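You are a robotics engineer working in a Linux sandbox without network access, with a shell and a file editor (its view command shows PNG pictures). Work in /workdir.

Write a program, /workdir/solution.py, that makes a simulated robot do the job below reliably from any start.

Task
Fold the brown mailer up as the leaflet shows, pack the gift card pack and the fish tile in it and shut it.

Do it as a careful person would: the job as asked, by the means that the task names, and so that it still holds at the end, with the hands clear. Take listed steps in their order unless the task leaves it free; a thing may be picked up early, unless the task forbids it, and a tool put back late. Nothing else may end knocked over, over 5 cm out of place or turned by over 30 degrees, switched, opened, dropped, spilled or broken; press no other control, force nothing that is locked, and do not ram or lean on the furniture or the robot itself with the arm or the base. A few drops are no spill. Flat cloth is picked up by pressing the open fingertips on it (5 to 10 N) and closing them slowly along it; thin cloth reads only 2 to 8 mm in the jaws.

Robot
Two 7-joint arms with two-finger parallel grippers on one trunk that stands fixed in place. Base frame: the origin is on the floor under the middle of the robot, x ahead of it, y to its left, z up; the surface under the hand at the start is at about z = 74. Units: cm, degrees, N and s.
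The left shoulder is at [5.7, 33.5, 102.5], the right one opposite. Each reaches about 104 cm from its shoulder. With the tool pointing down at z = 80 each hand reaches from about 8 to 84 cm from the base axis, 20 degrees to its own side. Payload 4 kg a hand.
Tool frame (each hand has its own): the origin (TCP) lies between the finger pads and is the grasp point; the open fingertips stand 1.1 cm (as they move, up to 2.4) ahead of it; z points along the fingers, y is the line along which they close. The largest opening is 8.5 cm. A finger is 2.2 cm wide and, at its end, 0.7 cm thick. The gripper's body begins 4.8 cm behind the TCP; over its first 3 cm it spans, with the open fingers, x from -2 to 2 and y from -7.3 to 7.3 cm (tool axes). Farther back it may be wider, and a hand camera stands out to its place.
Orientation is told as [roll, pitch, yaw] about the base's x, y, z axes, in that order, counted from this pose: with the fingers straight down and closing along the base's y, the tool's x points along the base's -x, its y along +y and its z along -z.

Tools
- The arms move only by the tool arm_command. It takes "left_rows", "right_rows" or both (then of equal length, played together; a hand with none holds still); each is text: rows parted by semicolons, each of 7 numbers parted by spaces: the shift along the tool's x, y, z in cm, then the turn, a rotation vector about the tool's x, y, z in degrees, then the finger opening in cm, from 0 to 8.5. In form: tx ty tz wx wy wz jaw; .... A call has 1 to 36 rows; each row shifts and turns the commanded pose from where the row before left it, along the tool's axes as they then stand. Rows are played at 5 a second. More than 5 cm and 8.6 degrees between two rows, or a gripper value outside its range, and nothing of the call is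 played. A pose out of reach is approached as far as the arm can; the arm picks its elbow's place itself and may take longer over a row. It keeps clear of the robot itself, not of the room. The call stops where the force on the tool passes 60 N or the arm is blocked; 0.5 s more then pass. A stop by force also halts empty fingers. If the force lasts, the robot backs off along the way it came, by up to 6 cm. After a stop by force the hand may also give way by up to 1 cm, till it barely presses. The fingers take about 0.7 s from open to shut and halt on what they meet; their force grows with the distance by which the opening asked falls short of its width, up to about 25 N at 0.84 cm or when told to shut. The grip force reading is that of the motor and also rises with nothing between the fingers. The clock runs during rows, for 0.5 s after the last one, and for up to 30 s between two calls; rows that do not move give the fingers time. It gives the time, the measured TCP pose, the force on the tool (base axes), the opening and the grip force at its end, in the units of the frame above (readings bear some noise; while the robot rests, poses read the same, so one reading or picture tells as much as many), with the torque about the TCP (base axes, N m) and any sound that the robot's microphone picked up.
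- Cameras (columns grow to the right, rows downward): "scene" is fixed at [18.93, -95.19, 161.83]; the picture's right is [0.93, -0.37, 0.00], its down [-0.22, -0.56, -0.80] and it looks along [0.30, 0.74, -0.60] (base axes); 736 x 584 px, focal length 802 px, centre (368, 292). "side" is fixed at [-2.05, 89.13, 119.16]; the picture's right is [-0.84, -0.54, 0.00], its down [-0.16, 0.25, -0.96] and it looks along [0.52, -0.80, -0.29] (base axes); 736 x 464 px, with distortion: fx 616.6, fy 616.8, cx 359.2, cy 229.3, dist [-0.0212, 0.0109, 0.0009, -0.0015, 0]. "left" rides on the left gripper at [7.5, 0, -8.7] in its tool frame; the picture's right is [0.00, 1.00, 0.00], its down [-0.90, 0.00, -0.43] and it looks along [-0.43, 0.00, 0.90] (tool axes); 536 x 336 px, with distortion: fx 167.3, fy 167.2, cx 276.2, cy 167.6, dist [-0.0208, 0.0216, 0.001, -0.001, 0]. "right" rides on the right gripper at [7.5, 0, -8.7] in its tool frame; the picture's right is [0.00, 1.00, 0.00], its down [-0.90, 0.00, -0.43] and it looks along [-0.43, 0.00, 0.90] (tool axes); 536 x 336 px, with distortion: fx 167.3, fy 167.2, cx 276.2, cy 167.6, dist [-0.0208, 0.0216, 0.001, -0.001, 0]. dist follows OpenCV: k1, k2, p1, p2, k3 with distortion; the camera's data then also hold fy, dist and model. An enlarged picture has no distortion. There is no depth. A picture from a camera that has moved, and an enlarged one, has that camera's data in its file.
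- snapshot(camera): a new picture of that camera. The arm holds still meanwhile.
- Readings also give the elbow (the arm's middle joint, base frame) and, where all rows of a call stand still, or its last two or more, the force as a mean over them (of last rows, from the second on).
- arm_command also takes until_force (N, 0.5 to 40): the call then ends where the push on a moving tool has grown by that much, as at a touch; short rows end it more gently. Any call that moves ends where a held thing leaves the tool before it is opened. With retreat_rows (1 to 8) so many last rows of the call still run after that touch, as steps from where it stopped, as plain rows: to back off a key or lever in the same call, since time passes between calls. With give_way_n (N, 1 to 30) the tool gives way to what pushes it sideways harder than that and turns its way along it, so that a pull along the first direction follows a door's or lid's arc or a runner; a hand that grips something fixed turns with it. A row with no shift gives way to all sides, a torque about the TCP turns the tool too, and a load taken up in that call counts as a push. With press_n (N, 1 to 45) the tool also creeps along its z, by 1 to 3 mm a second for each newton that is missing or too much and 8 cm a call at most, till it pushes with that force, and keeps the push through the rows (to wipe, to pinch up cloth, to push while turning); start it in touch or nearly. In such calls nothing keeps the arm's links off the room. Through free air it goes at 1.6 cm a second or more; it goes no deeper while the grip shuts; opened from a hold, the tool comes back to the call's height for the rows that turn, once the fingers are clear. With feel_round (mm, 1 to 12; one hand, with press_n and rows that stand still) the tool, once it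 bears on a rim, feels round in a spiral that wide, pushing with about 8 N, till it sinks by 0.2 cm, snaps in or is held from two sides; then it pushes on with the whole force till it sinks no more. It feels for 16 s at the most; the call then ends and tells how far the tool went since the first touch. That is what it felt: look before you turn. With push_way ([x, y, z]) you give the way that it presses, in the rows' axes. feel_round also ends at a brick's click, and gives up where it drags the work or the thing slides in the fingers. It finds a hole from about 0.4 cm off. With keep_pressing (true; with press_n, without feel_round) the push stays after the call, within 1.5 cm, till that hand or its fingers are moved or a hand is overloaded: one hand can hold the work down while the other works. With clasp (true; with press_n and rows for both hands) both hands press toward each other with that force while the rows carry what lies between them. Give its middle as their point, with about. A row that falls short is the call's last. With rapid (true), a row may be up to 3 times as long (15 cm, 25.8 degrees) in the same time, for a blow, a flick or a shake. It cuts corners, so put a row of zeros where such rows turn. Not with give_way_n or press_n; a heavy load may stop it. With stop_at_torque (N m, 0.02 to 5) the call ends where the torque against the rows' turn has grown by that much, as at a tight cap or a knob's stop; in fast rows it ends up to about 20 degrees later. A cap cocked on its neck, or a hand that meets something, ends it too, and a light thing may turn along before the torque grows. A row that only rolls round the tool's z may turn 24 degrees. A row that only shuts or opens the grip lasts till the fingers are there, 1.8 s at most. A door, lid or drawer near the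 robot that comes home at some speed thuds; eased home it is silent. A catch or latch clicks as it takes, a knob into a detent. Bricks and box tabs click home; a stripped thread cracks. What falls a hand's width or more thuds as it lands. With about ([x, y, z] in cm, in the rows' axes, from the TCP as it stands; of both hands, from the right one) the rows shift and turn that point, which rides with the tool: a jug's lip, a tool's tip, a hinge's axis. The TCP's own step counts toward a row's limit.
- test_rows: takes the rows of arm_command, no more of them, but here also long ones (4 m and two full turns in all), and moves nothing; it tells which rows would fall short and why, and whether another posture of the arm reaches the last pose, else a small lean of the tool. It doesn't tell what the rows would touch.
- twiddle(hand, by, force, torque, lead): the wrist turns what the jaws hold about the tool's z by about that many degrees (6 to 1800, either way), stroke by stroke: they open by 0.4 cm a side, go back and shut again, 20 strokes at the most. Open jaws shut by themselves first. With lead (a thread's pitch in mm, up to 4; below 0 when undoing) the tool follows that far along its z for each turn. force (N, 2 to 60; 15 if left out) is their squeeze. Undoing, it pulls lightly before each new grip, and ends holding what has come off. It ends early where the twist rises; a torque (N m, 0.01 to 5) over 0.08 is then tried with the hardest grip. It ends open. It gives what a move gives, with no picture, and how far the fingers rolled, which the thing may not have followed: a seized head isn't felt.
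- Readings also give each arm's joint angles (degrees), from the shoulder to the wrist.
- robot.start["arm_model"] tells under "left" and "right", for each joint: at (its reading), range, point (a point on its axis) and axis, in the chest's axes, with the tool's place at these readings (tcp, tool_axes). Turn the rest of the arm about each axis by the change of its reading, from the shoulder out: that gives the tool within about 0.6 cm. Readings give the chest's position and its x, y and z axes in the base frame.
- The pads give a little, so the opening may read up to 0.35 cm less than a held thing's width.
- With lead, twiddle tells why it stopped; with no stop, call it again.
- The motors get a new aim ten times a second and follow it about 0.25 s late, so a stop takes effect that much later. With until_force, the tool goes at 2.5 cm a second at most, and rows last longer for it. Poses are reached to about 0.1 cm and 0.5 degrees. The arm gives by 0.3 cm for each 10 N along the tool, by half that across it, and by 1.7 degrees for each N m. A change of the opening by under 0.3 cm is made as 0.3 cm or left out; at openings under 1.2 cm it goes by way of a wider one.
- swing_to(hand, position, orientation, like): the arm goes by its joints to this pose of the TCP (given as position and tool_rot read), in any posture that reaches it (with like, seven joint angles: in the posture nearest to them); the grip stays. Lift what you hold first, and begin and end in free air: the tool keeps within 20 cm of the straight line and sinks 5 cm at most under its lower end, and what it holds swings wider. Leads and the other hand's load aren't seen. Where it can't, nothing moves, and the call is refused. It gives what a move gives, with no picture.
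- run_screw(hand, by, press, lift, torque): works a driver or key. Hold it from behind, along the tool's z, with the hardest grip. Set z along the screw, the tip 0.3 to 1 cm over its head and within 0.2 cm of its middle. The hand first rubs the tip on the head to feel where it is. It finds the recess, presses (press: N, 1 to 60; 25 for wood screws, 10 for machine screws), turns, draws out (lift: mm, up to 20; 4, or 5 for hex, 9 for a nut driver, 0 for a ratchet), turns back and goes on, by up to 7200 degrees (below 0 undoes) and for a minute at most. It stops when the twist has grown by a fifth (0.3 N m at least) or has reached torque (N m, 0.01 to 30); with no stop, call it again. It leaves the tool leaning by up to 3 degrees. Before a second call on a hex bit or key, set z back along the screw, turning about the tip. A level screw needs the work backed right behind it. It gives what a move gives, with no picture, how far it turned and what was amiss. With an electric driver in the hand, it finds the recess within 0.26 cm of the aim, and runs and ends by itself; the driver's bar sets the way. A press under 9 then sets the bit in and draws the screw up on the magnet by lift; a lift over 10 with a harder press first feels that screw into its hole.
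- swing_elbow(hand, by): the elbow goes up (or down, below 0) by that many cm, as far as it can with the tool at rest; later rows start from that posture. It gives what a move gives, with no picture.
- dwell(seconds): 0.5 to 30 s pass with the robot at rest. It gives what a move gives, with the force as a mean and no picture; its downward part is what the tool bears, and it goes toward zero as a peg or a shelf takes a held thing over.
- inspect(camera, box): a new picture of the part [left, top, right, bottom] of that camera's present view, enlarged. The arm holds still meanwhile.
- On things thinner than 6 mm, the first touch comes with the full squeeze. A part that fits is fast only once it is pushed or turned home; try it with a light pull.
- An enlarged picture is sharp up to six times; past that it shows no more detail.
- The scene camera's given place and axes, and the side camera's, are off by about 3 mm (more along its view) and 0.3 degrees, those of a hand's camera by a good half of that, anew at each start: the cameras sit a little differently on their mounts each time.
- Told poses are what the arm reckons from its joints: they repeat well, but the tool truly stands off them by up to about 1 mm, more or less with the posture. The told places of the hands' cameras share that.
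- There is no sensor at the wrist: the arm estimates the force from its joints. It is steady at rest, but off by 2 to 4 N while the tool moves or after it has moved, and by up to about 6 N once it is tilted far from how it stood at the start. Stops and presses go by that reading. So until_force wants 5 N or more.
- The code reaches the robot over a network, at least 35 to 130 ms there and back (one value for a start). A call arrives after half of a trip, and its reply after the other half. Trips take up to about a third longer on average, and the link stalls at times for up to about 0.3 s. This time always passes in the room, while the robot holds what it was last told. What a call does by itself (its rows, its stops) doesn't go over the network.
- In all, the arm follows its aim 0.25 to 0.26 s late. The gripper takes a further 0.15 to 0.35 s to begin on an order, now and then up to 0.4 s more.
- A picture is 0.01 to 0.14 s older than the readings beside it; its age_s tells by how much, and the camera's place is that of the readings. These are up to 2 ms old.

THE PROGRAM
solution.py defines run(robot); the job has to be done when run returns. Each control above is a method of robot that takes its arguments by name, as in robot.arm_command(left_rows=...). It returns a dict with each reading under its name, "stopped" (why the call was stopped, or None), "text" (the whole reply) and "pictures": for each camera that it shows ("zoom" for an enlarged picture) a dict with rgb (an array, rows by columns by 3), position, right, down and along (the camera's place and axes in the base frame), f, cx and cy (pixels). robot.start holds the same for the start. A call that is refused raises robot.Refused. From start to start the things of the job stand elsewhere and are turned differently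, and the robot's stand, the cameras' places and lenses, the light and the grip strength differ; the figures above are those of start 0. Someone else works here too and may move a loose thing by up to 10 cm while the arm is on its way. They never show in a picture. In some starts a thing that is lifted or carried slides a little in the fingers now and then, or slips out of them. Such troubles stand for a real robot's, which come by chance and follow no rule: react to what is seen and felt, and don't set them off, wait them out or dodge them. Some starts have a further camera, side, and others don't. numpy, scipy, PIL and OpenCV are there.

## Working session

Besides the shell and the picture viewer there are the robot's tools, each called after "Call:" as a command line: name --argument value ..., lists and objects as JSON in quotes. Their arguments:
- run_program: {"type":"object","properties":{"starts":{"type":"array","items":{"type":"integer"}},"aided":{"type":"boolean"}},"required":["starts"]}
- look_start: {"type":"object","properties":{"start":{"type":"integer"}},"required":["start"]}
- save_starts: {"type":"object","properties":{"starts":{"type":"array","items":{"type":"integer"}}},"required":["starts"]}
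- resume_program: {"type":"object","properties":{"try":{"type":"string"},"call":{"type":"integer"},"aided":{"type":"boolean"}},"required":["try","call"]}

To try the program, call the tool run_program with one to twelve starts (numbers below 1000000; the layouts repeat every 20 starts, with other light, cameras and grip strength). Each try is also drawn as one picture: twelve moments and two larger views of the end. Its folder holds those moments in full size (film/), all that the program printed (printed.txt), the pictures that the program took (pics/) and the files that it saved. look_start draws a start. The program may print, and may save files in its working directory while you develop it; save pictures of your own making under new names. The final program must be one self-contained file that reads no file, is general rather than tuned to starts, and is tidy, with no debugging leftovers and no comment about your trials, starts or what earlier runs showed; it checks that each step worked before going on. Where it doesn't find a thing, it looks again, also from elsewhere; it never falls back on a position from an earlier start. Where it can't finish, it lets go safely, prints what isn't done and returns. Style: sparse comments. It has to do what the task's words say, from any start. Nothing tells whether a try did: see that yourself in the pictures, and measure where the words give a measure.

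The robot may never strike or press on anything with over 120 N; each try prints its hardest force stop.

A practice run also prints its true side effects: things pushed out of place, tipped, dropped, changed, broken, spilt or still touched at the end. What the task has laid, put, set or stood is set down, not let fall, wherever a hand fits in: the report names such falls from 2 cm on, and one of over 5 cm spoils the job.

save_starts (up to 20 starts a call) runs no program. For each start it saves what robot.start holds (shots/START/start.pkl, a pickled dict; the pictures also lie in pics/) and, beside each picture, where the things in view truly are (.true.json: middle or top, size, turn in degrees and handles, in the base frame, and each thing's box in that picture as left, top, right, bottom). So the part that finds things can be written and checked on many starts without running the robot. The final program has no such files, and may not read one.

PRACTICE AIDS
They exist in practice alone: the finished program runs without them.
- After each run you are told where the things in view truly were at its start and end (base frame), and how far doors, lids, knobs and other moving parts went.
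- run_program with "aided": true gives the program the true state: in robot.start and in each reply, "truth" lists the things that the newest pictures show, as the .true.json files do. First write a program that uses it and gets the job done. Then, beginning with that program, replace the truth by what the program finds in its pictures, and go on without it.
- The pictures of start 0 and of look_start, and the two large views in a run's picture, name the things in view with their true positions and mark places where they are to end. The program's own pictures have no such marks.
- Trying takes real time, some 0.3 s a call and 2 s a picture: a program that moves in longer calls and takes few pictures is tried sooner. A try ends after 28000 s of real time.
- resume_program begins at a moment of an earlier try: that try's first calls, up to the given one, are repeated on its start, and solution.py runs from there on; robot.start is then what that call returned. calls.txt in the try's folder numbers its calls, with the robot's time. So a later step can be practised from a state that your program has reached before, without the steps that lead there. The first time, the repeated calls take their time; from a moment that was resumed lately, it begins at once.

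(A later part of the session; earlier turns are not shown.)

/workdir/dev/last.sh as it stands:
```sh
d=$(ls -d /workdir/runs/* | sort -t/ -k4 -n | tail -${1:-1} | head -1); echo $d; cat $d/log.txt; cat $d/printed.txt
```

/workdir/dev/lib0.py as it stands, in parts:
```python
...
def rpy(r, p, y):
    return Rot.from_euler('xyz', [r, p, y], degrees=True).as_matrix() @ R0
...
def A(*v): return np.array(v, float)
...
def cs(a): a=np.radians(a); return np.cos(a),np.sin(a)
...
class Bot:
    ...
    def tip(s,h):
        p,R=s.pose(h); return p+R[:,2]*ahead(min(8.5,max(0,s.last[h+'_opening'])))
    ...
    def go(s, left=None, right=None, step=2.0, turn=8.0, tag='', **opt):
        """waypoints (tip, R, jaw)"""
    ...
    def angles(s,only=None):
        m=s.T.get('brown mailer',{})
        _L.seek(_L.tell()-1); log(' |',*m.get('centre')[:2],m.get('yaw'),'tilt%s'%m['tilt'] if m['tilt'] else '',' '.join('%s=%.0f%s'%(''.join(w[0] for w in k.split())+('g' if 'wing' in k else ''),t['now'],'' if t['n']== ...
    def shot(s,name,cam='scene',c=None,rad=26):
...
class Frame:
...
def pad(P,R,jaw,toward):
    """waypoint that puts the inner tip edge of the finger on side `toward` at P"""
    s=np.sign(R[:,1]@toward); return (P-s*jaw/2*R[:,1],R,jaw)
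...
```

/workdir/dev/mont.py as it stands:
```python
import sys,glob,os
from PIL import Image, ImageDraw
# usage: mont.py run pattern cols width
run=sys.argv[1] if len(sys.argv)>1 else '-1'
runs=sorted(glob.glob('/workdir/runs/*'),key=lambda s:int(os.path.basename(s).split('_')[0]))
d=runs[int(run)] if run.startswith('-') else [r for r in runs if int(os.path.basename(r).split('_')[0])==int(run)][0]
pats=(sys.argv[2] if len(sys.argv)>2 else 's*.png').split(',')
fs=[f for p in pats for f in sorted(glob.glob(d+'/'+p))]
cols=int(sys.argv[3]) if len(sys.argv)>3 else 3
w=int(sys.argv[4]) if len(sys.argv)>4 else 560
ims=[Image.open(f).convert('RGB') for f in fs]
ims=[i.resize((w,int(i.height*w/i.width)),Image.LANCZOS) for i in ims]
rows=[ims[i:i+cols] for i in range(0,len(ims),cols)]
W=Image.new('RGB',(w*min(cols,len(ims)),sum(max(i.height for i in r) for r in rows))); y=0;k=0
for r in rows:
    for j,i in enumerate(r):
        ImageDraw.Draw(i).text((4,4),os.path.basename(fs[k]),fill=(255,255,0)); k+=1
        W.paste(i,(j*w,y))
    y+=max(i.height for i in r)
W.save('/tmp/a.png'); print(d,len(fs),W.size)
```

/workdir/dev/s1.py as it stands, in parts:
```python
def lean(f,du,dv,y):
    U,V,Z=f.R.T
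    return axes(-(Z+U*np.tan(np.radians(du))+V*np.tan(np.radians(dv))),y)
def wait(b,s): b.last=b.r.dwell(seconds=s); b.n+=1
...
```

```bash
cd /workdir; cat > dev/s3.py <<'EOF'
def hands(s): return ('right','left') if s>0 else ('left','right')
def carry(b,x,y,yaw):
    f=Frame(b); U,V,Z=f.R.T; th=b.T['front wall']['now']
    def at(f,r): c,s=cs(th); return f(2.5,-6.15-r*c,.15+r*s)
    def D(f): return lean(f,0,th-90,f.R[:,1])
    b.go(right=[(at(f,12),D(f),3.5),(at(f,2.2),D(f),3.5),(at(f,2.2),D(f),.7)],left=(A(45,35,95),rpy(0,0,0),0),step=2); b.go(right=(None,None,0))
    f0=f; W=[]
    for t in np.linspace(0,1,6)[1:]:
        f=Frame(c=f0.c*(1-t)+t*A(x,y,0),yaw=f0.yaw*(1-t)+t*yaw); W.append((at(f,2.2),D(f),0))
    b.go(right=W); b.go(right=[(None,None,3),(at(f,12),None,3)]); b.angles()
def hold(b,s,f):
    w,h=hands(s); V=f.R[:,1]
    H=lean(f,-s*15,0,-V*s); hp=(-s*4,0)
    b.go(**{h:[(f(-s*12,-2,16),H,0),(f(*hp,9),H,0),(f(*hp,1.8),H,0)],w:[(f(s*22,-6,16),lean(f,s*20,0,V*s),0)]},step=3)
    b.go(**{h:(f(*hp,-.6),H,0)},step=.5); b.angles()
def unhold(b,s,f):
    w,h=hands(s)
    b.go(**{h:[(f(-s*5,0,9),None,0),(f(-s*18,-2,16),None,0)],w:[(b.tip(w)+A(0,0,1),None,None)]},step=3); b.angles()
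def ears(b,s,f,top=140):
    U,V,Z=f.R.T
    w,h=hands(s); R=lean(f,s*35,0,V*s)
    for e,wall in ((-1,'front wall'),(1,'back wall')):
        th=b.T[wall]['now']; z=3.2
        v0=e*(6.15+z/np.tan(np.radians(th)))
        def at(a,r=4.2,off=.8):
            c,sn=cs(a); return f(s*(9.5+r*c+off*sn),v0-e*(r*sn-off*c),z)
        b.go(**{w:[(f(s*20,v0+e*3.5,z+1),R,0),(at(-35),R,0)]},step=2)
        b.go(**{w:[(at(a),R,0) for a in np.linspace(-20,top,16)]},tag='e'); b.angles()
        wait(b,5)
        b.go(**{w:[(at(a),R,0) for a in np.linspace(top,60,5)]+[(f(s*20,e*2,z+1),R,0)]}); b.angles()
def flap(b,s,f):
    U,V,Z=f.R.T; w,h=hands(s); J=5; O=s*U
    def D(a): return lean(f,s*a,0,-U)
    def at(th,r,off=.15):
        c,n=cs(th); return f(s*(16.3+r*c+off*n),0,.15+r*n-off*c)
    b.go(**{w:[(f(s*22,0,9),D(7),J),pad(f(s*23.5,0,2),D(7),J,O)]},step=3)
    b.go(**{w:pad(f(s*23.5,0,-.15),D(7),J,O)},step=.5)
    b.go(**{w:pad(f(s*(22.45-1.1),0,-.1),D(7),J,O)},step=.25); b.angles()
    b.go(**{w:[pad(at(a,5.0-.003*a),D(7),J,O) for a in np.arange(3,55,3)]},tag='54'); b.angles()
    b.go(**{w:[pad(at(a,r),D(d),J,O) for a,r,d in ((62,4.6,12),(70,4.6,14),(80,4.4,12))]},tag='80'); b.angles()
    wait(b,3)
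    b.go(**{w:[pad(f(s*19,0,5),D(12),J,O),pad(f(s*24,0,9),D(12),J,O),(f(s*26,0,8),D(30),0)]}); b.angles()
EOF
cat dev/lib0.py dev/s1.py dev/s2.py dev/s3.py > solution.py; cat >> solution.py <<'EOF'
def main(b):
    carry(b,46,0,-90); f=Frame(b); hold(b,-1,f); ears(b,-1,f); flap(b,-1,f)
    b.shot('flap',cam='side',c=f(-10,0,5),rad=20); b.shot('flap',c=f(-10,0,5),rad=20)
    unhold(b,-1,f)
EOF
grep -n . runs/026_start19/calls.txt | tail -6
```

```text
58:58 131.0 s snapshot
59:59 131.1 s inspect
60:60 134.0 s arm_command
61:61 136.3 s arm_command
62:62 136.4 s snapshot
63:63 136.7 s snapshot
```

Call:
resume_program --try "026_start19" --call 60 --aided true

```text
start 19: the program crashed; ended at 134 s after 0 calls; force stops 0; side effects: none; picture: runs/027_start19/film.png
truly, at the start (base frame, cm): brown mailer middle [42.6, 3.7, 74.1], turned -90.0 degrees; gift card pack middle [72.9, -19.5, 74.8], turned 13.0 degrees; brown mailer inside top [43.0, 3.7, 74.3], turned -90.0 degrees; fish tile middle [68.4, 24.0, 74.8], turned 93.0 degrees; brown mailer right back ear middle [51.7, -8.6, 74.1], turned to 0.0 degrees (shut 90.0, open 0.0); brown mailer right inner wall middle [42.5, -16.0, 74.1], turned to 0.0 degrees (shut 90.0, open 0.0); brown mailer right wall top middle [42.6, -12.6, 74.1], turned to 0.0 degrees (shut 90.0, open 0.0); brown mailer left inner wall middle [42.7, 23.3, 74.1], turned to 0.0 degrees (shut 90.0, open 0.0); brown mailer left back ear middle [51.8, 15.8, 74.1], turned to 0.0 degrees (shut 90.0, open 0.0); brown mailer left wall top middle [42.7, 19.9, 74.1], turned to 0.0 degrees (shut 90.0, open 0.0); brown mailer right outer wall middle [42.6, -9.2, 74.1], turned to 0.0 degrees (shut 90.0, open 0.0); brown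 mailer left outer wall middle [42.7, 16.6, 74.1], turned to 0.0 degrees (shut 90.0, open 0.0); brown mailer right lid wing middle [61.0, -7.4, 74.1], turned to 0.0 degrees (shut 90.0, open 0.0); brown mailer left lid wing middle [61.1, 14.5, 74.1], turned to 0.0 degrees (shut 90.0, open 0.0); brown mailer left front ear middle [33.6, 15.9, 74.1], turned to -0.0 degrees (shut 90.0, open 0.0); brown mailer back wall middle [51.9, 3.6, 74.1], turned to -0.0 degrees (shut 90.0, open 0.0)
truly, at the end (base frame, cm): brown mailer middle [38.3, 0.7, 74.1], turned -80.0 degrees; gift card pack middle [72.9, -19.5, 74.8], turned 13.0 degrees; brown mailer inside top [38.7, 0.8, 74.3], turned -80.0 degrees; fish tile middle [68.4, 24.0, 74.8], turned 93.0 degrees; brown mailer right inner wall middle [41.7, -18.6, 74.2], turned to -0.0 degrees (shut 90.0, open 0.0); brown mailer left front ear middle [29.1, 11.5, 76.9], turned to -13.1 degrees (shut 90.0, open 0.0); brown mailer left inner wall middle [34.9, 20.0, 74.2], turned to -0.0 degrees (shut 90.0, open 0.0); brown mailer right wall top middle [41.1, -15.3, 74.2], turned to -0.0 degrees (shut 90.0, open 0.0); brown mailer left wall top middle [35.5, 16.8, 74.2], turned to -0.0 degrees (shut 90.0, open 0.0); brown mailer left lid wing middle [48.6, 13.6, 84.4], turned to 0.1 degrees (shut 90.0, open 0.0); brown mailer right front ear middle [36.1, -9.7, 77.5], turned to 81.8 degrees (shut 90.0, open 0.0); brown mailer left back ear middle [43.3, 14.0, 76.9], turned to -1.3 degrees (shut 90.0, open 0.0); brown mailer left outer wall middle [36.1, 13.4, 74.2], turned to 0.1 degrees (shut 90.0, open 0.0); brown mailer right outer wall middle [40.5, -12.0, 74.2], turned to 0.0 degrees (shut 90.0, open 0.0); brown mailer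 right back ear middle [44.6, -8.4, 77.8], turned to 78.3 degrees (shut 90.0, open 0.0); brown mailer right lid wing middle [52.2, -8.0, 84.5], turned to 5.6 degrees (shut 90.0, open 0.0)
truly, parts that move: brown mailer right back ear turns from 90 (shut) to 0 (open) degrees: 0 at the start, -1.3 to 135.3 on the way, 78.3 at the end; brown mailer right inner wall turns from 90 (shut) to 0 (open) degrees: 0 at the start, 0 to 0 on the way, -0 at the end; brown mailer right wall top turns from 90 (shut) to 0 (open) degrees: 0 at the start, 0 to 0 on the way, -0 at the end; brown mailer left inner wall turns from 90 (shut) to 0 (open) degrees: 0 at the start, 0 to 0 on the way, -0 at the end; brown mailer left back ear turns from 90 (shut) to 0 (open) degrees: 0 at the start, -1.3 to 0 on the way, -1.3 at the end; brown mailer left wall top turns from 90 (shut) to 0 (open) degrees: 0 at the start, 0 to 0 on the way, -0 at the end; brown mailer right outer wall turns from 90 (shut) to 0 (open) degrees: 0 at the start, 0 to 0 on the way, 0 at the end; brown mailer left outer wall turns from 90 (shut) to 0 (open) degrees: 0 at the start, 0 to 0.1 on the way, 0.1 at the end
Traceback (most recent call last):
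  File "solution.py", line 26, in run
    try: main(b)
         ~~~~^^^
  File "solution.py", line 216, in main
    carry(b,46,0,-90); f=Frame(b); hold(b,-1,f); ears(b,-1,f); flap(b,-1,f)
    ~~~~~^^^^^^^^^^^^
  File "solution.py", line 175, in carry
    f=Frame(b); U,V,Z=f.R.T; th=b.T['front wall']['now']
                                ~~~^^^^^^^^^^^^^^
KeyError: 'front wall'
```

```bash
cd /workdir; sh dev/last.sh | cut -c1-200; tail -1 $(ls -d runs/* | tail -1)/calls.txt; python3 dev/mont.py -1 's*.png' 2 500
```

```text
/workdir/runs/027_start19
Traceback (most recent call last):
  File "solution.py", line 26, in run
    try: main(b)
         ~~~~^^^
  File "solution.py", line 216, in main
    carry(b,46,0,-90); f=Frame(b); hold(b,-1,f); ears(b,-1,f); flap(b,-1,f)
    ~~~~~^^^^^^^^^^^^
  File "solution.py", line 175, in carry
    f=Frame(b); U,V,Z=f.R.T; th=b.T['front wall']['now']
                                ~~~^^^^^^^^^^^^^^
KeyError: 'front wall'
60 134.0 s arm_commandTraceback (most recent call last):
    fh = fp.fileno()
         ^^^^^^^^^
AttributeError: '_idat' object has no attribute 'fileno'

During handling of the above exception, another exception occurred:

Traceback (most recent call last):
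  File "/workdir/dev/mont.py", line 20, in <module>
    W.save('/tmp/a.png'); print(d,len(fs),W.size)
    ~~~~~~^^^^^^^^^^^^^^
ValueError: cannot write empty image
```

View /tmp/a.png

```bash
cd /workdir; python3 - <<'EOF'
s=open('dev/s3.py').read()
s=s.replace("b.T['front wall']['now']","ang(b,'front wall',83)").replace("b.T[wall]['now']","ang(b,wall,80 if e<0 else 72)")
s="def ang(b,k,d): return b.T[k]['now'] if k in b.T else d\n"+s
open('dev/s3.py','w').write(s)
EOF
cat > dev/mk.sh <<'EOF'
cd /workdir; cat dev/lib0.py dev/s[1-9].py > solution.py; cat >> solution.py
EOF
cat > dev/see.sh <<'EOF'
cd /workdir; sh dev/last.sh | grep -v '^#[0-9]*  [lr](.*[^0-9?]$' | sed 's/ *ERR[lr] [0-9.]*//g' | cut -c1-${3:-190}; tail -1 $(ls -d runs/* | sort -t/ -k2 -n | tail -1)/calls.txt; python3 dev/mont.py -1 's*.png' ${1:-2} ${2:-500} 2>/dev/null
EOF
sh dev/mk.sh <<'EOF'
def main(b):
    carry(b,46,0,-90); f=Frame(b); hold(b,-1,f); ears(b,-1,f); flap(b,-1,f)
    b.shot('flap',cam='side',c=f(-10,0,5),rad=20); b.shot('flap',c=f(-10,0,5),rad=20)
    unhold(b,-1,f)
EOF
```

```text
(no output)
```

Call:
resume_program --try "026_start19" --call 60 --aided true

```text
start 19: the program ran to its end; ended at 201 s after 26 calls; force stops 0; side effects: none; picture: runs/028_start19/film.png
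truly, at the start (base frame, cm): brown mailer middle [42.6, 3.7, 74.1], turned -90.0 degrees; gift card pack middle [72.9, -19.5, 74.8], turned 13.0 degrees; brown mailer inside top [43.0, 3.7, 74.3], turned -90.0 degrees; fish tile middle [68.4, 24.0, 74.8], turned 93.0 degrees; brown mailer right back ear middle [51.7, -8.6, 74.1], turned to 0.0 degrees (shut 90.0, open 0.0); brown mailer right inner wall middle [42.5, -16.0, 74.1], turned to 0.0 degrees (shut 90.0, open 0.0); brown mailer right wall top middle [42.6, -12.6, 74.1], turned to 0.0 degrees (shut 90.0, open 0.0); brown mailer left inner wall middle [42.7, 23.3, 74.1], turned to 0.0 degrees (shut 90.0, open 0.0); brown mailer left back ear middle [51.8, 15.8, 74.1], turned to 0.0 degrees (shut 90.0, open 0.0); brown mailer left wall top middle [42.7, 19.9, 74.1], turned to 0.0 degrees (shut 90.0, open 0.0); brown mailer right outer wall middle [42.6, -9.2, 74.1], turned to 0.0 degrees (shut 90.0, open 0.0); brown mailer left outer wall middle [42.7, 16.6, 74.1], turned to 0.0 degrees (shut 90.0, open 0.0); brown mailer right lid wing middle [61.0, -7.4, 74.1], turned to 0.0 degrees (shut 90.0, open 0.0); brown mailer left lid wing middle [61.1, 14.5, 74.1], turned to 0.0 degrees (shut 90.0, open 0.0); brown mailer left front ear middle [33.6, 15.9, 74.1], turned to -0.0 degrees (shut 90.0, open 0.0); brown mailer back wall middle [51.9, 3.6, 74.1], turned to -0.0 degrees (shut 90.0, open 0.0)
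truly, at the end (base frame, cm): brown mailer middle [47.3, -0.9, 74.1], turned -97.0 degrees; gift card pack middle [72.9, -19.5, 74.8], turned 13.0 degrees; brown mailer inside top [47.7, -0.9, 74.3], turned -97.0 degrees; fish tile middle [68.4, 24.0, 74.8], turned 93.0 degrees; brown mailer left inner wall middle [49.7, 17.5, 76.5], turned to 49.2 degrees (shut 90.0, open 0.0); brown mailer left wall top middle [49.4, 15.3, 74.2], turned to 1.0 degrees (shut 90.0, open 0.0); brown mailer right lid wing middle [57.8, -13.3, 84.7], turned to 5.6 degrees (shut 90.0, open 0.0); brown mailer right front ear middle [42.1, -10.2, 77.5], turned to 81.5 degrees (shut 90.0, open 0.0); brown mailer right back ear middle [50.5, -11.4, 77.8], turned to 77.9 degrees (shut 90.0, open 0.0); brown mailer right inner wall middle [44.8, -20.3, 74.3], turned to -0.0 degrees (shut 90.0, open 0.0); brown mailer right wall top middle [45.2, -17.0, 74.2], turned to -0.1 degrees (shut 90.0, open 0.0); brown mailer left outer wall middle [49.0, 11.9, 74.2], turned to 0.5 degrees (shut 90.0, open 0.0); brown mailer right outer wall middle [45.7, -13.7, 74.2], turned to 0.7 degrees (shut 90.0, open 0.0); brown mailer left front ear middle [44.7, 9.3, 77.5], turned to 83.7 degrees (shut 90.0, open 0.0); brown mailer left back ear middle [53.4, 9.1, 77.7], turned to 64.4 degrees (shut 90.0, open 0.0); brown mailer lid middle [59.3, -2.4, 84.5], turned to -22.1 degrees (shut 90.0, open 0.0)
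truly, parts that move: brown mailer right back ear turns from 90 (shut) to 0 (open) degrees: 0 at the start, 0 to 78.3 on the way, 77.9 at the end; brown mailer right inner wall turns from 90 (shut) to 0 (open) degrees: 0 at the start, 0 to 0 on the way, -0 at the end; brown mailer right wall top turns from 90 (shut) to 0 (open) degrees: 0 at the start, -0.1 to 0 on the way, -0.1 at the end; brown mailer left inner wall turns from 90 (shut) to 0 (open) degrees: 0 at the start, 0 to 89.7 on the way, 49.2 at the end; brown mailer left back ear turns from 90 (shut) to 0 (open) degrees: 0 at the start, -1.3 to 123.9 on the way, 64.4 at the end; brown mailer left wall top turns from 90 (shut) to 0 (open) degrees: 0 at the start, 0 to 6.7 on the way, 1 at the end; brown mailer right outer wall turns from 90 (shut) to 0 (open) degrees: 0 at the start, 0 to 0.9 on the way, 0.7 at the end; brown mailer left outer wall turns from 90 (shut) to 0 (open) degrees: 0 at the start, -0.1 to 0.5 on the way, 0.5 at the end
```

```bash
sh /workdir/dev/see.sh
```

```text
/workdir/runs/028_start19
#4  r(38.51 -2.51 86.08) F(-0 1 1) o3.01   | 46.1 0.0 -90.0  bw=69 fw=83 lbe=-1 lfe=-13 l=-22 rbe=78 rfe=82 rlwg=6
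#6  r(46.12 -4.06 74.47) F(-6 -4 26) | 46.1 0.0 -90.0  bw=69 fw=83 lbe=-1 lfe=-13 l=-22 rbe=78 rfe=82 rlwg=6
#7  l(36.39 12.45 77.19) F(1 0 -1)
#8 e l(42.79 6.77 77.26) F(2 1 0) | 46.2 0.0 -90.0  bw=69 fw=82 lbe=-1 lfe=144 l=-22? rbe=78 rfe=82 rlwg=6?
#10  l(44.06 19.90 78.22) F(1 -1 -0) | 46.2 0.0 -90.0  bw=69 fw=81 lbe=-1 lfe=84 l=-22? rbe=78 rfe=82 rlwg=6?
#11  l(56.51 12.28 77.15) F(1 -0 -1)
#12 e l(50.02 6.65 77.27) F(1 -0 0) | 47.3 -0.4 -97.0  bw=74 fw=81 lbe=124 lfe=84 llwg=-0 l=-22? rbe=78 rfe=82 rlwg=6? row=1
#14  l(48.09 19.83 78.24) F(0 -0 -2) | 47.3 -0.4 -97.0  bw=72 fw=81 lbe=64 lfe=84 llwg=-0? l=-22 rbe=78 rfe=82 rlwg=6? row=1
#15  l(46.09 20.91 76.29) F(1 0 1) o5.00
#16  l(46.15 20.87 74.33) F(0 0 4) o5.00
#17  l(46.14 20.08 74.28) F(3 20 3) o5.25 | 47.3 -0.4 -97.0  bw=72 fw=81 lbe=64 lfe=84 llwg=-0? l=-22 rbe=78 rfe=82 rlwg=6? row=1
#18 54 l(45.84 17.73 78.69) F(-6 17 12) o5.25 | 47.3 -0.9 -97.0  bw=71 fw=81 lbe=64 lfe=84 liw=39 llwg=-0? lwt=7 l=-22 rbe=78 rfe=82 rlwg=6? row=1
#19 80 l(45.89 14.67 79.18) F(-1 2 3) o5.21 | 47.4 -0.9 -97.0  bw=71 fw=81 lbe=64 lfe=84 liw=90 llwg=-0? lwt=5 l=-22 rbe=78 rfe=82 rlwg=6? row=1
#21  l(46.11 25.85 82.06) F(1 -1 -1) | 47.4 -0.9 -97.0  bw=71 fw=81 lbe=64 lfe=84 liw=49 llwg=-0? lwt=1 l=-22 rbe=78 rfe=82 rlwg=6? row=1
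#26  l(46.09 25.71 83.11) F(1 0 -0) r(44.04 -17.97 90.06) F(0 2 1)   | 47.3 -0.9 -97.0  bw=71? fw=81? lbe=64 lfe=84 liw=49 llwg=-0? low=0 lwt=1 l=-22 rbe=78 rfe=82 rlwg=6 row=1
86 201.2 s arm_command
/workdir/runs/028_start19 2 (1000, 396)
```

View /tmp/a.png

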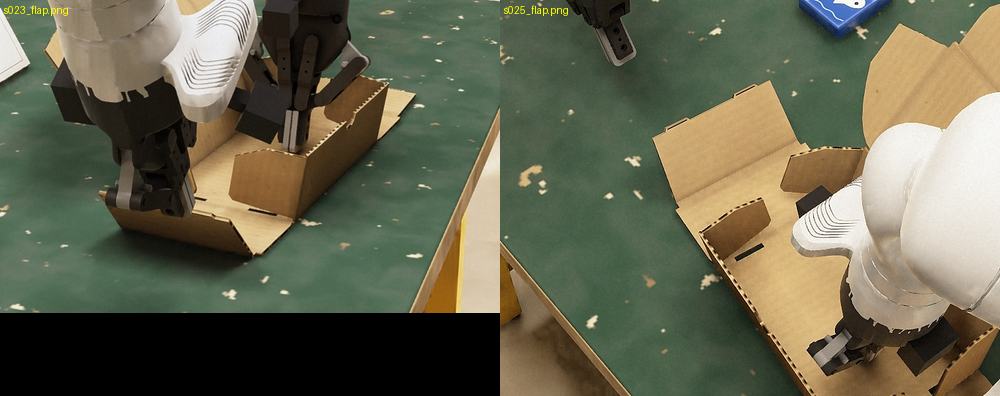

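```bash
cd /workdir; cat > dev/s4.py <<'EOF'
def roll(b,s,f,pics=True):
    U,V,Z=f.R.T; w,h=hands(s); O=s*U
    def D(a): return lean(f,s*a,0,-U)
    def P(u,z): return f(s*u,0,z)
    def pic(n):
        if pics: b.shot(n,c=P(9,4),rad=14)
    def arc(a,r=8.3): c,n=cs(a); return P(9.83+r*c,.15+r*n)
    b.go(**{w:[(P(25,6),D(45),0),(P(23,1.2),D(48),0),(P(19.5,1.3),D(48),0)]}); b.angles()
    b.go(**{w:[(arc(a,8.3+max(0,40-a)*.03),D(48),0) for a in np.arange(15,50,5)]},tag='45'); b.angles()
    b.go(**{w:[(arc(a),D(48-(a-45)*.5),0) for a in np.arange(50,76,5)]},tag='75'); b.angles(); pic('75')
    b.go(**{w:[(arc(a),D(48-(a-45)*.5),0) for a in np.arange(80,101,5)]},tag='100'); b.angles()
    b.go(**{w:[(P(6.8,8.4),D(10),0),(P(5.6,7.6),D(0),0),(P(5.0,6.5),D(0),0)]},step=.7,tag='flat'); b.angles(); pic('flat')
    def fin(be,lam,d=3.9,uo=10.1):
        c,n=cs(be); u=9.15-d*c-.15*n; z=6.11-d*n+.15*c
        J=(uo-u)/cs(lam)[0]; return pad(P(u,z),D(lam),J,-O)
    b.go(**{w:[fin(-3,-3,uo=6.5),fin(-3,-3,uo=9),fin(-3,-3,uo=11.5),fin(0,20,uo=11.3),fin(5,20)]},tag='open'); b.angles()
    b.go(**{w:[fin(a,20-a*.2) for a in np.arange(10,46,5)]},tag='b45'); b.angles(); pic('b45')
    b.go(**{w:[fin(a,20-a*.22) for a in np.arange(50,76,5)]},tag='b75'); b.angles()
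    b.go(**{w:[fin(a,20-a*.22,uo=10) for a in np.arange(80,91,5)]+[(None,None,.8)]*3},tag='b90'); b.angles(); pic('b90')
    b.go(**{w:[(None,None,3)]*3}); b.angles()
    b.go(**{w:[(P(9.5,11),None,3),(P(22,14),None,3)]}); b.angles(); pic('end')
EOF
sh dev/mk.sh <<'EOF'
def main(b):
    f=Frame(b); hold(b,-1,f); roll(b,-1,f)
    unhold(b,-1,f); b.shot('end',c=f(0,0,5),rad=20); b.angles()
EOF
```

```text
(no output)
```

Call:
resume_program --try "028_start19" --call 86 --aided true

```text
start 19: the program ran to its end; ended at 238 s after 21 calls; force stops 0; side effects: none; picture: runs/029_start19/film.png
truly, at the start (base frame, cm): brown mailer middle [42.6, 3.7, 74.1], turned -90.0 degrees; gift card pack middle [72.9, -19.5, 74.8], turned 13.0 degrees; brown mailer inside top [43.0, 3.7, 74.3], turned -90.0 degrees; fish tile middle [68.4, 24.0, 74.8], turned 93.0 degrees; brown mailer right back ear middle [51.7, -8.6, 74.1], turned to 0.0 degrees (shut 90.0, open 0.0); brown mailer right inner wall middle [42.5, -16.0, 74.1], turned to 0.0 degrees (shut 90.0, open 0.0); brown mailer right wall top middle [42.6, -12.6, 74.1], turned to 0.0 degrees (shut 90.0, open 0.0); brown mailer left inner wall middle [42.7, 23.3, 74.1], turned to 0.0 degrees (shut 90.0, open 0.0); brown mailer left back ear middle [51.8, 15.8, 74.1], turned to 0.0 degrees (shut 90.0, open 0.0); brown mailer left wall top middle [42.7, 19.9, 74.1], turned to 0.0 degrees (shut 90.0, open 0.0); brown mailer right outer wall middle [42.6, -9.2, 74.1], turned to 0.0 degrees (shut 90.0, open 0.0); brown mailer left outer wall middle [42.7, 16.6, 74.1], turned to 0.0 degrees (shut 90.0, open 0.0); brown mailer right lid wing middle [61.0, -7.4, 74.1], turned to 0.0 degrees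 (shut 90.0, open 0.0); brown mailer left lid wing middle [61.1, 14.5, 74.1], turned to 0.0 degrees (shut 90.0, open 0.0); brown mailer left front ear middle [33.6, 15.9, 74.1], turned to -0.0 degrees (shut 90.0, open 0.0); brown mailer back wall middle [51.9, 3.6, 74.1], turned to -0.0 degrees (shut 90.0, open 0.0)
truly, at the end (base frame, cm): brown mailer middle [47.4, -0.9, 74.1], turned -97.0 degrees; gift card pack middle [72.9, -19.5, 74.8], turned 13.0 degrees; brown mailer inside top [47.8, -0.9, 74.3], turned -97.0 degrees; fish tile middle [68.4, 24.0, 74.8], turned 93.0 degrees; brown mailer left inner wall middle [49.7, 17.5, 76.5], turned to 49.6 degrees (shut 90.0, open 0.0); brown mailer right front ear middle [42.2, -10.2, 77.5], turned to 81.5 degrees (shut 90.0, open 0.0); brown mailer left lid wing middle [60.8, 8.5, 84.5], turned to -0.4 degrees (shut 90.0, open 0.0); brown mailer right lid wing middle [57.9, -13.2, 84.7], turned to 5.7 degrees (shut 90.0, open 0.0); brown mailer left wall top middle [49.4, 15.3, 74.2], turned to -0.2 degrees (shut 90.0, open 0.0); brown mailer right back ear middle [50.6, -11.4, 77.8], turned to 77.9 degrees (shut 90.0, open 0.0); brown mailer right inner wall middle [44.9, -20.3, 74.2], turned to -0.0 degrees (shut 90.0, open 0.0); brown mailer left back ear middle [53.4, 9.1, 77.7], turned to 64.4 degrees (shut 90.0, open 0.0); brown mailer right wall top middle [45.3, -17.0, 74.2], turned to -0.1 degrees (shut 90.0, open 0.0); brown mailer left front ear middle [44.7, 9.3, 77.5], turned to 83.9 degrees (shut 90.0, open 0.0); brown mailer right outer wall middle [45.7, -13.7, 74.2], turned to 0.6 degrees (shut 90.0, open 0.0); brown mailer left outer wall middle [49.0, 11.9, 74.2], turned to 0.2 degrees (shut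 90.0, open 0.0)
truly, parts that move: brown mailer right back ear turns from 90 (shut) to 0 (open) degrees: 0 at the start, 0 to 78.3 on the way, 77.9 at the end; brown mailer right inner wall turns from 90 (shut) to 0 (open) degrees: 0 at the start, 0 to 0 on the way, -0 at the end; brown mailer right wall top turns from 90 (shut) to 0 (open) degrees: 0 at the start, -0.1 to 0 on the way, -0.1 at the end; brown mailer left inner wall turns from 90 (shut) to 0 (open) degrees: 0 at the start, 0 to 89.7 on the way, 49.6 at the end; brown mailer left back ear turns from 90 (shut) to 0 (open) degrees: 0 at the start, -1.3 to 123.9 on the way, 64.4 at the end; brown mailer left wall top turns from 90 (shut) to 0 (open) degrees: 0 at the start, -0.2 to 8 on the way, -0.2 at the end; brown mailer right outer wall turns from 90 (shut) to 0 (open) degrees: 0 at the start, 0 to 0.9 on the way, 0.6 at the end; brown mailer left outer wall turns from 90 (shut) to 0 (open) degrees: 0 at the start, -0.1 to 13 on the way, 0.2 at the end
```

```bash
sh /workdir/dev/see.sh 3 450 260
```

```text
/workdir/runs/029_start19
#2  r(46.71 -4.91 74.47) F(-7 -5 28) | 47.3 -0.9 -97.0  bw=71 fw=81 lbe=64 lfe=84 liw=49 low=0? lwt=1? l=-22 rbe=78 rfe=82 rlwg=6 row=1
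#3  l(49.88 18.42 75.25) F(1 -1 -0) | 47.3 -0.9 -97.0  bw=71 fw=81 lbe=64 lfe=84 liw=49 low=0 lwt=1 l=-22 rbe=78 rfe=82 rlwg=6? row=1
#4 45 l(49.40 14.71 79.96) F(1 1 -1) | 47.3 -0.9 -97.0  bw=71 fw=81 lbe=64 lfe=84 liw=82 low=13 lwt=8 l=-22? rbe=78 rfe=82 rlwg=6? row=1
#5 75 l(48.93 11.04 82.06) F(3 0 -0) | 47.3 -0.9 -97.0  bw=71 fw=81 lbe=64 lfe=84 liw=50 l=-22? rbe=78 rfe=82 rlwg=6? row=1
#8 100 l(48.49 7.45 82.21) F(2 0 -0) | 47.3 -0.8 -97.0  bw=71 fw=81 lbe=64 lfe=84 liw=50 l=-22? rbe=78 rfe=82 rlwg=6? row=1
#9 flat l(48.76 4.73 82.08) F(0 24 31) | 47.4 -0.9 -97.0  bw=71 fw=81 lbe=64 lfe=84 liw=50? l=-22 rbe=78 rfe=82 rlwg=6? row=1
#11 open l(48.37 6.73 78.93) F(2 0 0) o5.14 | 47.4 -0.9 -97.0  bw=71 fw=80 lbe=64 lfe=84 liw=50 l=-22? rbe=78 rfe=82 rlwg=6? row=1
#12 b45 l(48.42 7.23 77.01) F(1 1 -1) o3.85 | 47.4 -0.9 -97.0  bw=71 fw=81 lbe=64 lfe=85 liw=50 l=-22? rbe=78 rfe=82 rlwg=6? row=1
#14 b75 l(48.61 8.14 76.25) F(2 0 -1) o2.13 | 47.4 -0.8 -97.0  bw=71 fw=81 lbe=64 lfe=85 liw=50 l=-22? rbe=78 rfe=82 rlwg=6? row=1
#15 b90 l(48.66 8.55 76.11) F(0 1 -0) o0.73 | 47.4 -0.8 -97.0  bw=71 fw=81 lbe=64 lfe=88 liw=50 l=-22? rbe=78 rfe=82 rlwg=6? row=1
#17  l(48.60 8.56 76.10) F(0 1 0) o3.04 | 47.4 -0.8 -97.0  bw=71 fw=81 lbe=64 lfe=84 liw=50 l=-22? rbe=78 rfe=82 rlwg=6? row=1
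#18  l(50.22 20.90 87.95) F(1 0 -0) o3.04 | 47.4 -0.8 -97.0  bw=71 fw=81 lbe=64 lfe=84 liw=50 l=-22 rbe=78 rfe=82 rlwg=6 row=1
#20  l(50.25 20.90 88.98) F(1 -0 -2) o3.04 r(42.98 -18.51 89.95) F(0 1 0)   | 47.4 -0.9 -97.0  bw=71? fw=81? lbe=64 lfe=84 liw=50 l=-22? rbe=78 rfe=82 rlwg=6 row=1 | 47.4 -0.9 -97.0  bw=71? fw=81? lbe=64 lfe=84 liw=50 l=-22? rbe=78 rfe=82 rlwg=6 row=1
107 237.6 s inspect
/workdir/runs/029_start19 6 (1350, 714)
```

View /tmp/a.png

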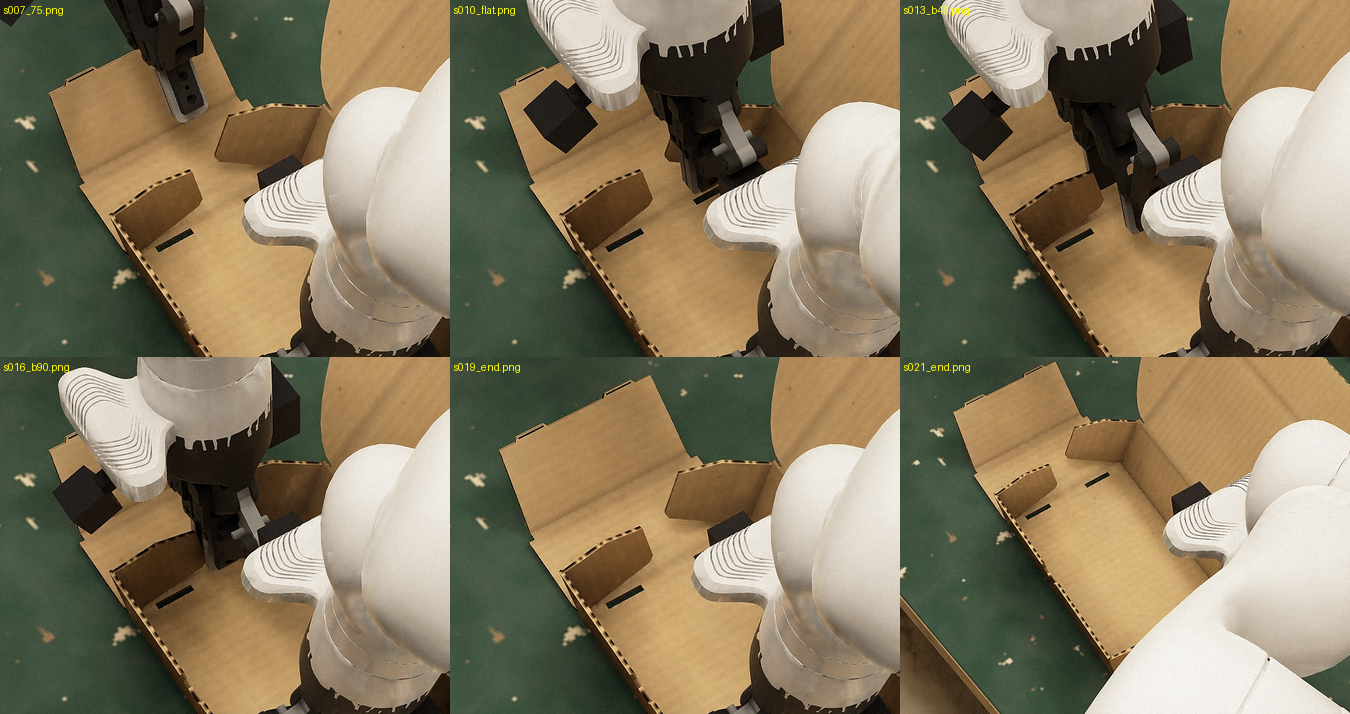

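```bash
cd /workdir; python3 - <<'EOF'
s=open('dev/s3.py').read()
s=s.replace("H=lean(f,-s*15,0,-V*s); hp=(-s*4,0)","H=lean(f,-s*15,0,-f.R[:,0]+V*s); hp=(-s*4,0)")
s+='''
def raise_(b,s,f,th0=85):
    U,V,Z=f.R.T; w,h=hands(s); O=s*U
    def D(a): return lean(f,s*a,0,-U)
    def P(u,z): return f(s*u,0,z)
    def at(ph,d=2.5): c,n=cs(ph); return P(9.83+6.79*c,.15+6.79*n+d)
    b.go(**{w:[(at(0),D(0),.7)]},step=1); b.go(**{w:(None,None,0)}); b.angles()
    for a0,a1 in ((0,30),(30,60),(60,91)):
        b.go(**{w:[(at(a),D(0),0) for a in np.linspace(a0,a1,6)]},tag='r%d'%a1); b.angles()
    wait(b,5); b.shot('up',c=P(9,4),rad=14)
    b.go(**{w:[(None,None,3),(P(11,15.5),None,3),(P(25,17),D(20),0)]}); b.angles()
'''
open('dev/s3.py','w').write(s)
s=open('dev/s4.py').read()
a=s.index("    b.go(**{w:[(P(25,6)"); e=s.index("    def fin(")
s=s[:a]+'''    b.go(**{w:[(P(26,10),D(45),0),(P(20,5),D(45),0),(arc(40),D(45),0)]}); b.angles()
    b.go(**{w:[(arc(a),D(45-(a-45)*.4),0) for a in np.arange(45,76,5)]},tag='75'); b.angles()
    b.go(**{w:[(arc(a,8.3+(a-75)*.04),D(45-(a-45)*.4),0) for a in np.arange(80,101,5)]},tag='100'); b.angles()
    b.go(**{w:[(P(6.6,8.7),D(20),0),(P(5.6,7.6),D(18),0),(P(5.0,6.9),D(15),0)]},step=.7,tag='flat'); b.angles(); pic('flat')
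'''+s[e:]
s=s.replace("fin(-3,-3,uo=6.5),fin(-3,-3,uo=9),fin(-3,-3,uo=11.5),fin(0,20,uo=11.3)","fin(-5,12,uo=6.5),fin(-5,3,uo=9),fin(-5,0,uo=11.5),fin(0,20,uo=11.3)")
open('dev/s4.py','w').write(s)
EOF
sh dev/mk.sh <<'EOF'
def main(b):
    f=Frame(b); s=-1; hold(b,-1,f); U=f.R[:,0]; R=lean(f,-5,0,-U)
    b.go(left=[(f(-20,0,10),R,6),(f(-20,0,3.5),R,6),pad(f(-17,0,3.5),R,5,-U)]); b.angles()
    raise_(b,s,f); roll(b,-1,f)
    unhold(b,-1,f); b.shot('end',c=f(0,0,5),rad=20); b.angles()
EOF
```

```text
(no output)
```

Call:
resume_program --try "028_start19" --call 86 --aided true

```text
start 19: the program ran to its end; ended at 264 s after 27 calls; force stops 1, the hardest at 60 N; side effects: mailer is still touched; picture: runs/030_start19/film.png
truly, at the start (base frame, cm): brown mailer middle [42.6, 3.7, 74.1], turned -90.0 degrees; gift card pack middle [72.9, -19.5, 74.8], turned 13.0 degrees; brown mailer inside top [43.0, 3.7, 74.3], turned -90.0 degrees; fish tile middle [68.4, 24.0, 74.8], turned 93.0 degrees; brown mailer right back ear middle [51.7, -8.6, 74.1], turned to 0.0 degrees (shut 90.0, open 0.0); brown mailer right inner wall middle [42.5, -16.0, 74.1], turned to 0.0 degrees (shut 90.0, open 0.0); brown mailer right wall top middle [42.6, -12.6, 74.1], turned to 0.0 degrees (shut 90.0, open 0.0); brown mailer left inner wall middle [42.7, 23.3, 74.1], turned to 0.0 degrees (shut 90.0, open 0.0); brown mailer left back ear middle [51.8, 15.8, 74.1], turned to 0.0 degrees (shut 90.0, open 0.0); brown mailer left wall top middle [42.7, 19.9, 74.1], turned to 0.0 degrees (shut 90.0, open 0.0); brown mailer right outer wall middle [42.6, -9.2, 74.1], turned to 0.0 degrees (shut 90.0, open 0.0); brown mailer left outer wall middle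 [42.7, 16.6, 74.1], turned to 0.0 degrees (shut 90.0, open 0.0); brown mailer right lid wing middle [61.0, -7.4, 74.1], turned to 0.0 degrees (shut 90.0, open 0.0); brown mailer left lid wing middle [61.1, 14.5, 74.1], turned to 0.0 degrees (shut 90.0, open 0.0); brown mailer left front ear middle [33.6, 15.9, 74.1], turned to -0.0 degrees (shut 90.0, open 0.0); brown mailer back wall middle [51.9, 3.6, 74.1], turned to -0.0 degrees (shut 90.0, open 0.0)
truly, at the end (base frame, cm): brown mailer middle [47.7, -0.6, 74.1], turned -98.0 degrees; gift card pack middle [72.9, -19.5, 74.8], turned 13.0 degrees; brown mailer inside top [48.1, -0.6, 74.3], turned -98.0 degrees; fish tile middle [68.4, 24.0, 74.8], turned 93.0 degrees; brown mailer right front ear middle [42.3, -9.8, 77.5], turned to 81.4 degrees (shut 90.0, open 0.0); brown mailer right back ear middle [51.1, -11.3, 77.9], turned to 77.8 degrees (shut 90.0, open 0.0); brown mailer left inner wall middle [50.0, 15.1, 81.3], turned to 37.4 degrees (shut 90.0, open 0.0); brown mailer front wall middle [41.1, 0.4, 77.1], turned to 80.5 degrees (shut 90.0, open 0.0); brown mailer right outer wall middle [45.8, -13.3, 74.2], turned to 0.3 degrees (shut 90.0, open 0.0); brown mailer back wall middle [55.1, -1.7, 76.9], turned to 64.4 degrees (shut 90.0, open 0.0); brown mailer left wall top middle [49.9, 14.1, 78.2], turned to -1.4 degrees (shut 90.0, open 0.0); brown mailer right wall top middle [45.3, -16.7, 74.2], turned to 0.1 degrees (shut 90.0, open 0.0); brown mailer left outer wall middle [49.5, 11.5, 76.1], turned to 39.4 degrees (shut 90.0, open 0.0); brown mailer left front ear middle [45.2, 9.7, 77.5], turned to 83.9 degrees (shut 90.0, open 0.0); brown mailer left back ear middle [54.2, 8.9, 77.9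], turned to 71.0 degrees (shut 90.0, open 0.0); brown mailer right inner wall middle [44.8, -20.0, 74.2], turned to 0.0 degrees (shut 90.0, open 0.0)
truly, parts that move: brown mailer right back ear turns from 90 (shut) to 0 (open) degrees: 0 at the start, 0 to 77.9 on the way, 77.8 at the end; brown mailer right inner wall turns from 90 (shut) to 0 (open) degrees: 0 at the start, 0 to 0 on the way, 0 at the end; brown mailer right wall top turns from 90 (shut) to 0 (open) degrees: 0 at the start, -0.1 to 0.1 on the way, 0.1 at the end; brown mailer left inner wall turns from 90 (shut) to 0 (open) degrees: 0 at the start, 0 to 100.1 on the way, 37.4 at the end; brown mailer left back ear turns from 90 (shut) to 0 (open) degrees: 0 at the start, 0 to 91.4 on the way, 71 at the end; brown mailer left wall top turns from 90 (shut) to 0 (open) degrees: 0 at the start, -2.5 to 10.7 on the way, -1.4 at the end; brown mailer right outer wall turns from 90 (shut) to 0 (open) degrees: 0 at the start, 0 to 0.9 on the way, 0.3 at the end; brown mailer left outer wall turns from 90 (shut) to 0 (open) degrees: 0 at the start, 0 to 90.4 on the way, 39.4 at the end
```

```bash
sh /workdir/dev/see.sh 3 450 260
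```

```text
/workdir/runs/030_start19
#2  r(46.70 -4.89 74.42) F(-5 -3 26) | 47.3 -0.9 -97.0  bw=71 fw=81 lbe=64 lfe=84 liw=49 low=0 lwt=1? l=-22 rbe=78 rfe=82 rlwg=6 row=1
#3  l(49.24 13.54 77.68) F(0 1 0) o5.04 | 47.3 -0.9 -97.0  bw=71 fw=81 lbe=64 lfe=84 liw=78 low=1 lwt=6 l=-22 rbe=78 rfe=82 rlwg=6? row=1
#4  l(49.54 15.61 76.65) F(1 0 1) o0.63
#5  l(49.53 15.58 76.62) F(4 1 -0) o0.28 | 47.3 -0.9 -97.0  bw=71 fw=81 lbe=64 lfe=84 liw=82 low=1 lwt=7 l=-22 rbe=78 rfe=82 rlwg=6? row=1
#6 r30 l(49.38 14.65 79.90) F(2 0 -3) o0.28 | 47.3 -0.8 -97.0  bw=71 fw=81 lbe=64 lfe=84 liw=55 low=31 lwt=4 l=-22 rbe=78 rfe=82 rlwg=6? row=1
#7 r60 l(49.08 12.17 82.51) F(1 -0 -6) o0.28 | 47.3 -0.8 -97.0 tilt1 bw=66 fw=81 lbe=75 lfe=84 liw=30 low=60 lwt=-0 l=-22? rbe=78 rfe=82 rlwg=6? row=1
#8 r91 l(48.67 8.82 83.35) F(1 2 -6) o0.28 | 47.4 -0.8 -97.0  bw=66 fw=81 lbe=90 lfe=90 liw=2 low=90 lwt=-2 l=-22? rbe=78 rfe=82 rlwg=6? row=1
#12  l(50.51 23.87 91.07) F(1 0 -1) | 47.4 -0.8 -97.0  bw=66 fw=81 lbe=71 lfe=84 liw=27 low=50 lwt=-2? l=-22 rbe=78 rfe=82 rlwg=6 row=1
#13  l(49.45 15.18 79.47) F(1 -0 -1) | 47.4 -0.8 -97.0  bw=66 fw=81 lbe=71 lfe=84 liw=27 low=50 lwt=1 l=-22? rbe=78 rfe=82 rlwg=6? row=1
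#14 75 l(48.91 10.94 82.20) F(3 0 -1) | 47.4 -0.8 -97.0  bw=65 fw=81 lbe=82 lfe=86 liw=29 low=73 lwt=2 l=-22? rbe=78 rfe=82 rlwg=6? row=1
#15 100 l(48.44 7.25 83.22) F(2 2 1) | 47.4 -0.8 -97.0  bw=65 fw=81 lbe=89 lfe=89 liw=42 low=88 lwt=4 l=-22? rbe=78 rfe=82 rlwg=6? row=1
#16 flat l(48.00 4.00 80.84) F(1 1 2) | 47.4 -0.8 -97.0  bw=65 fw=81 lbe=91 lfe=90 liw=82 low=90 lwt=11 l=-22 rbe=78 rfe=82 rlwg=6? row=1
#18 open l(48.46 6.78 79.20) F(2 1 5) o5.49 | 47.4 -0.8 -97.0  bw=64 fw=81 lbe=80 lfe=85 liw=93 low=71 lwt=9 l=-22? rbe=78 rfe=82 rlwg=6? row=1
#19 b45 l(48.49 6.36 78.40) F(-1 -8 20) o4.55 | 47.4 -0.8 -97.0  bw=64 fw=81 lbe=80 lfe=85 liw=95 low=71 lwt=8 l=-22? rbe=78 rfe=82 rlwg=6? row=1
#21 b75 l(48.78 8.36 77.27) F(0 8 9) o4.93 | 47.4 -0.8 -97.0  bw=65 fw=81 lbe=73 lfe=84 liw=97 low=58 lwt=8 l=-22? rbe=78 rfe=82 rlwg=6? row=1
#22 b90 l(48.81 8.58 77.18) F(0 4 14) o4.87 | 47.4 -0.8 -97.0  bw=65 fw=81 lbe=75 lfe=84 liw=98 low=59 lwt=8 l=-22? rbe=78 rfe=82 rlwg=6? row=1
#24  l(48.87 8.88 77.22) F(0 7 19) o4.17 | 47.4 -0.8 -97.0  bw=66 fw=81 lbe=70 lfe=84 liw=100 low=52 lwt=8 l=-22? rbe=78 rfe=81 rlwg=6? row=1
#25  l(49.61 15.48 86.75) F(2 2 0) o3.11 STOP stopped in row 11 (right hand): the force on the tool passed its limit ['stops so far: 1, the hardest at 60 N']
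ABORT stopped [-11.8, 44.2, -58.0, 94.5, 41.4, 64.7, 129.7] [-5.4, 56.0, -52.0, 105.2, 54.7, 36.0, 145.1]
113 263.7 s snapshot
/workdir/runs/030_start19 6 (1350, 714)
```

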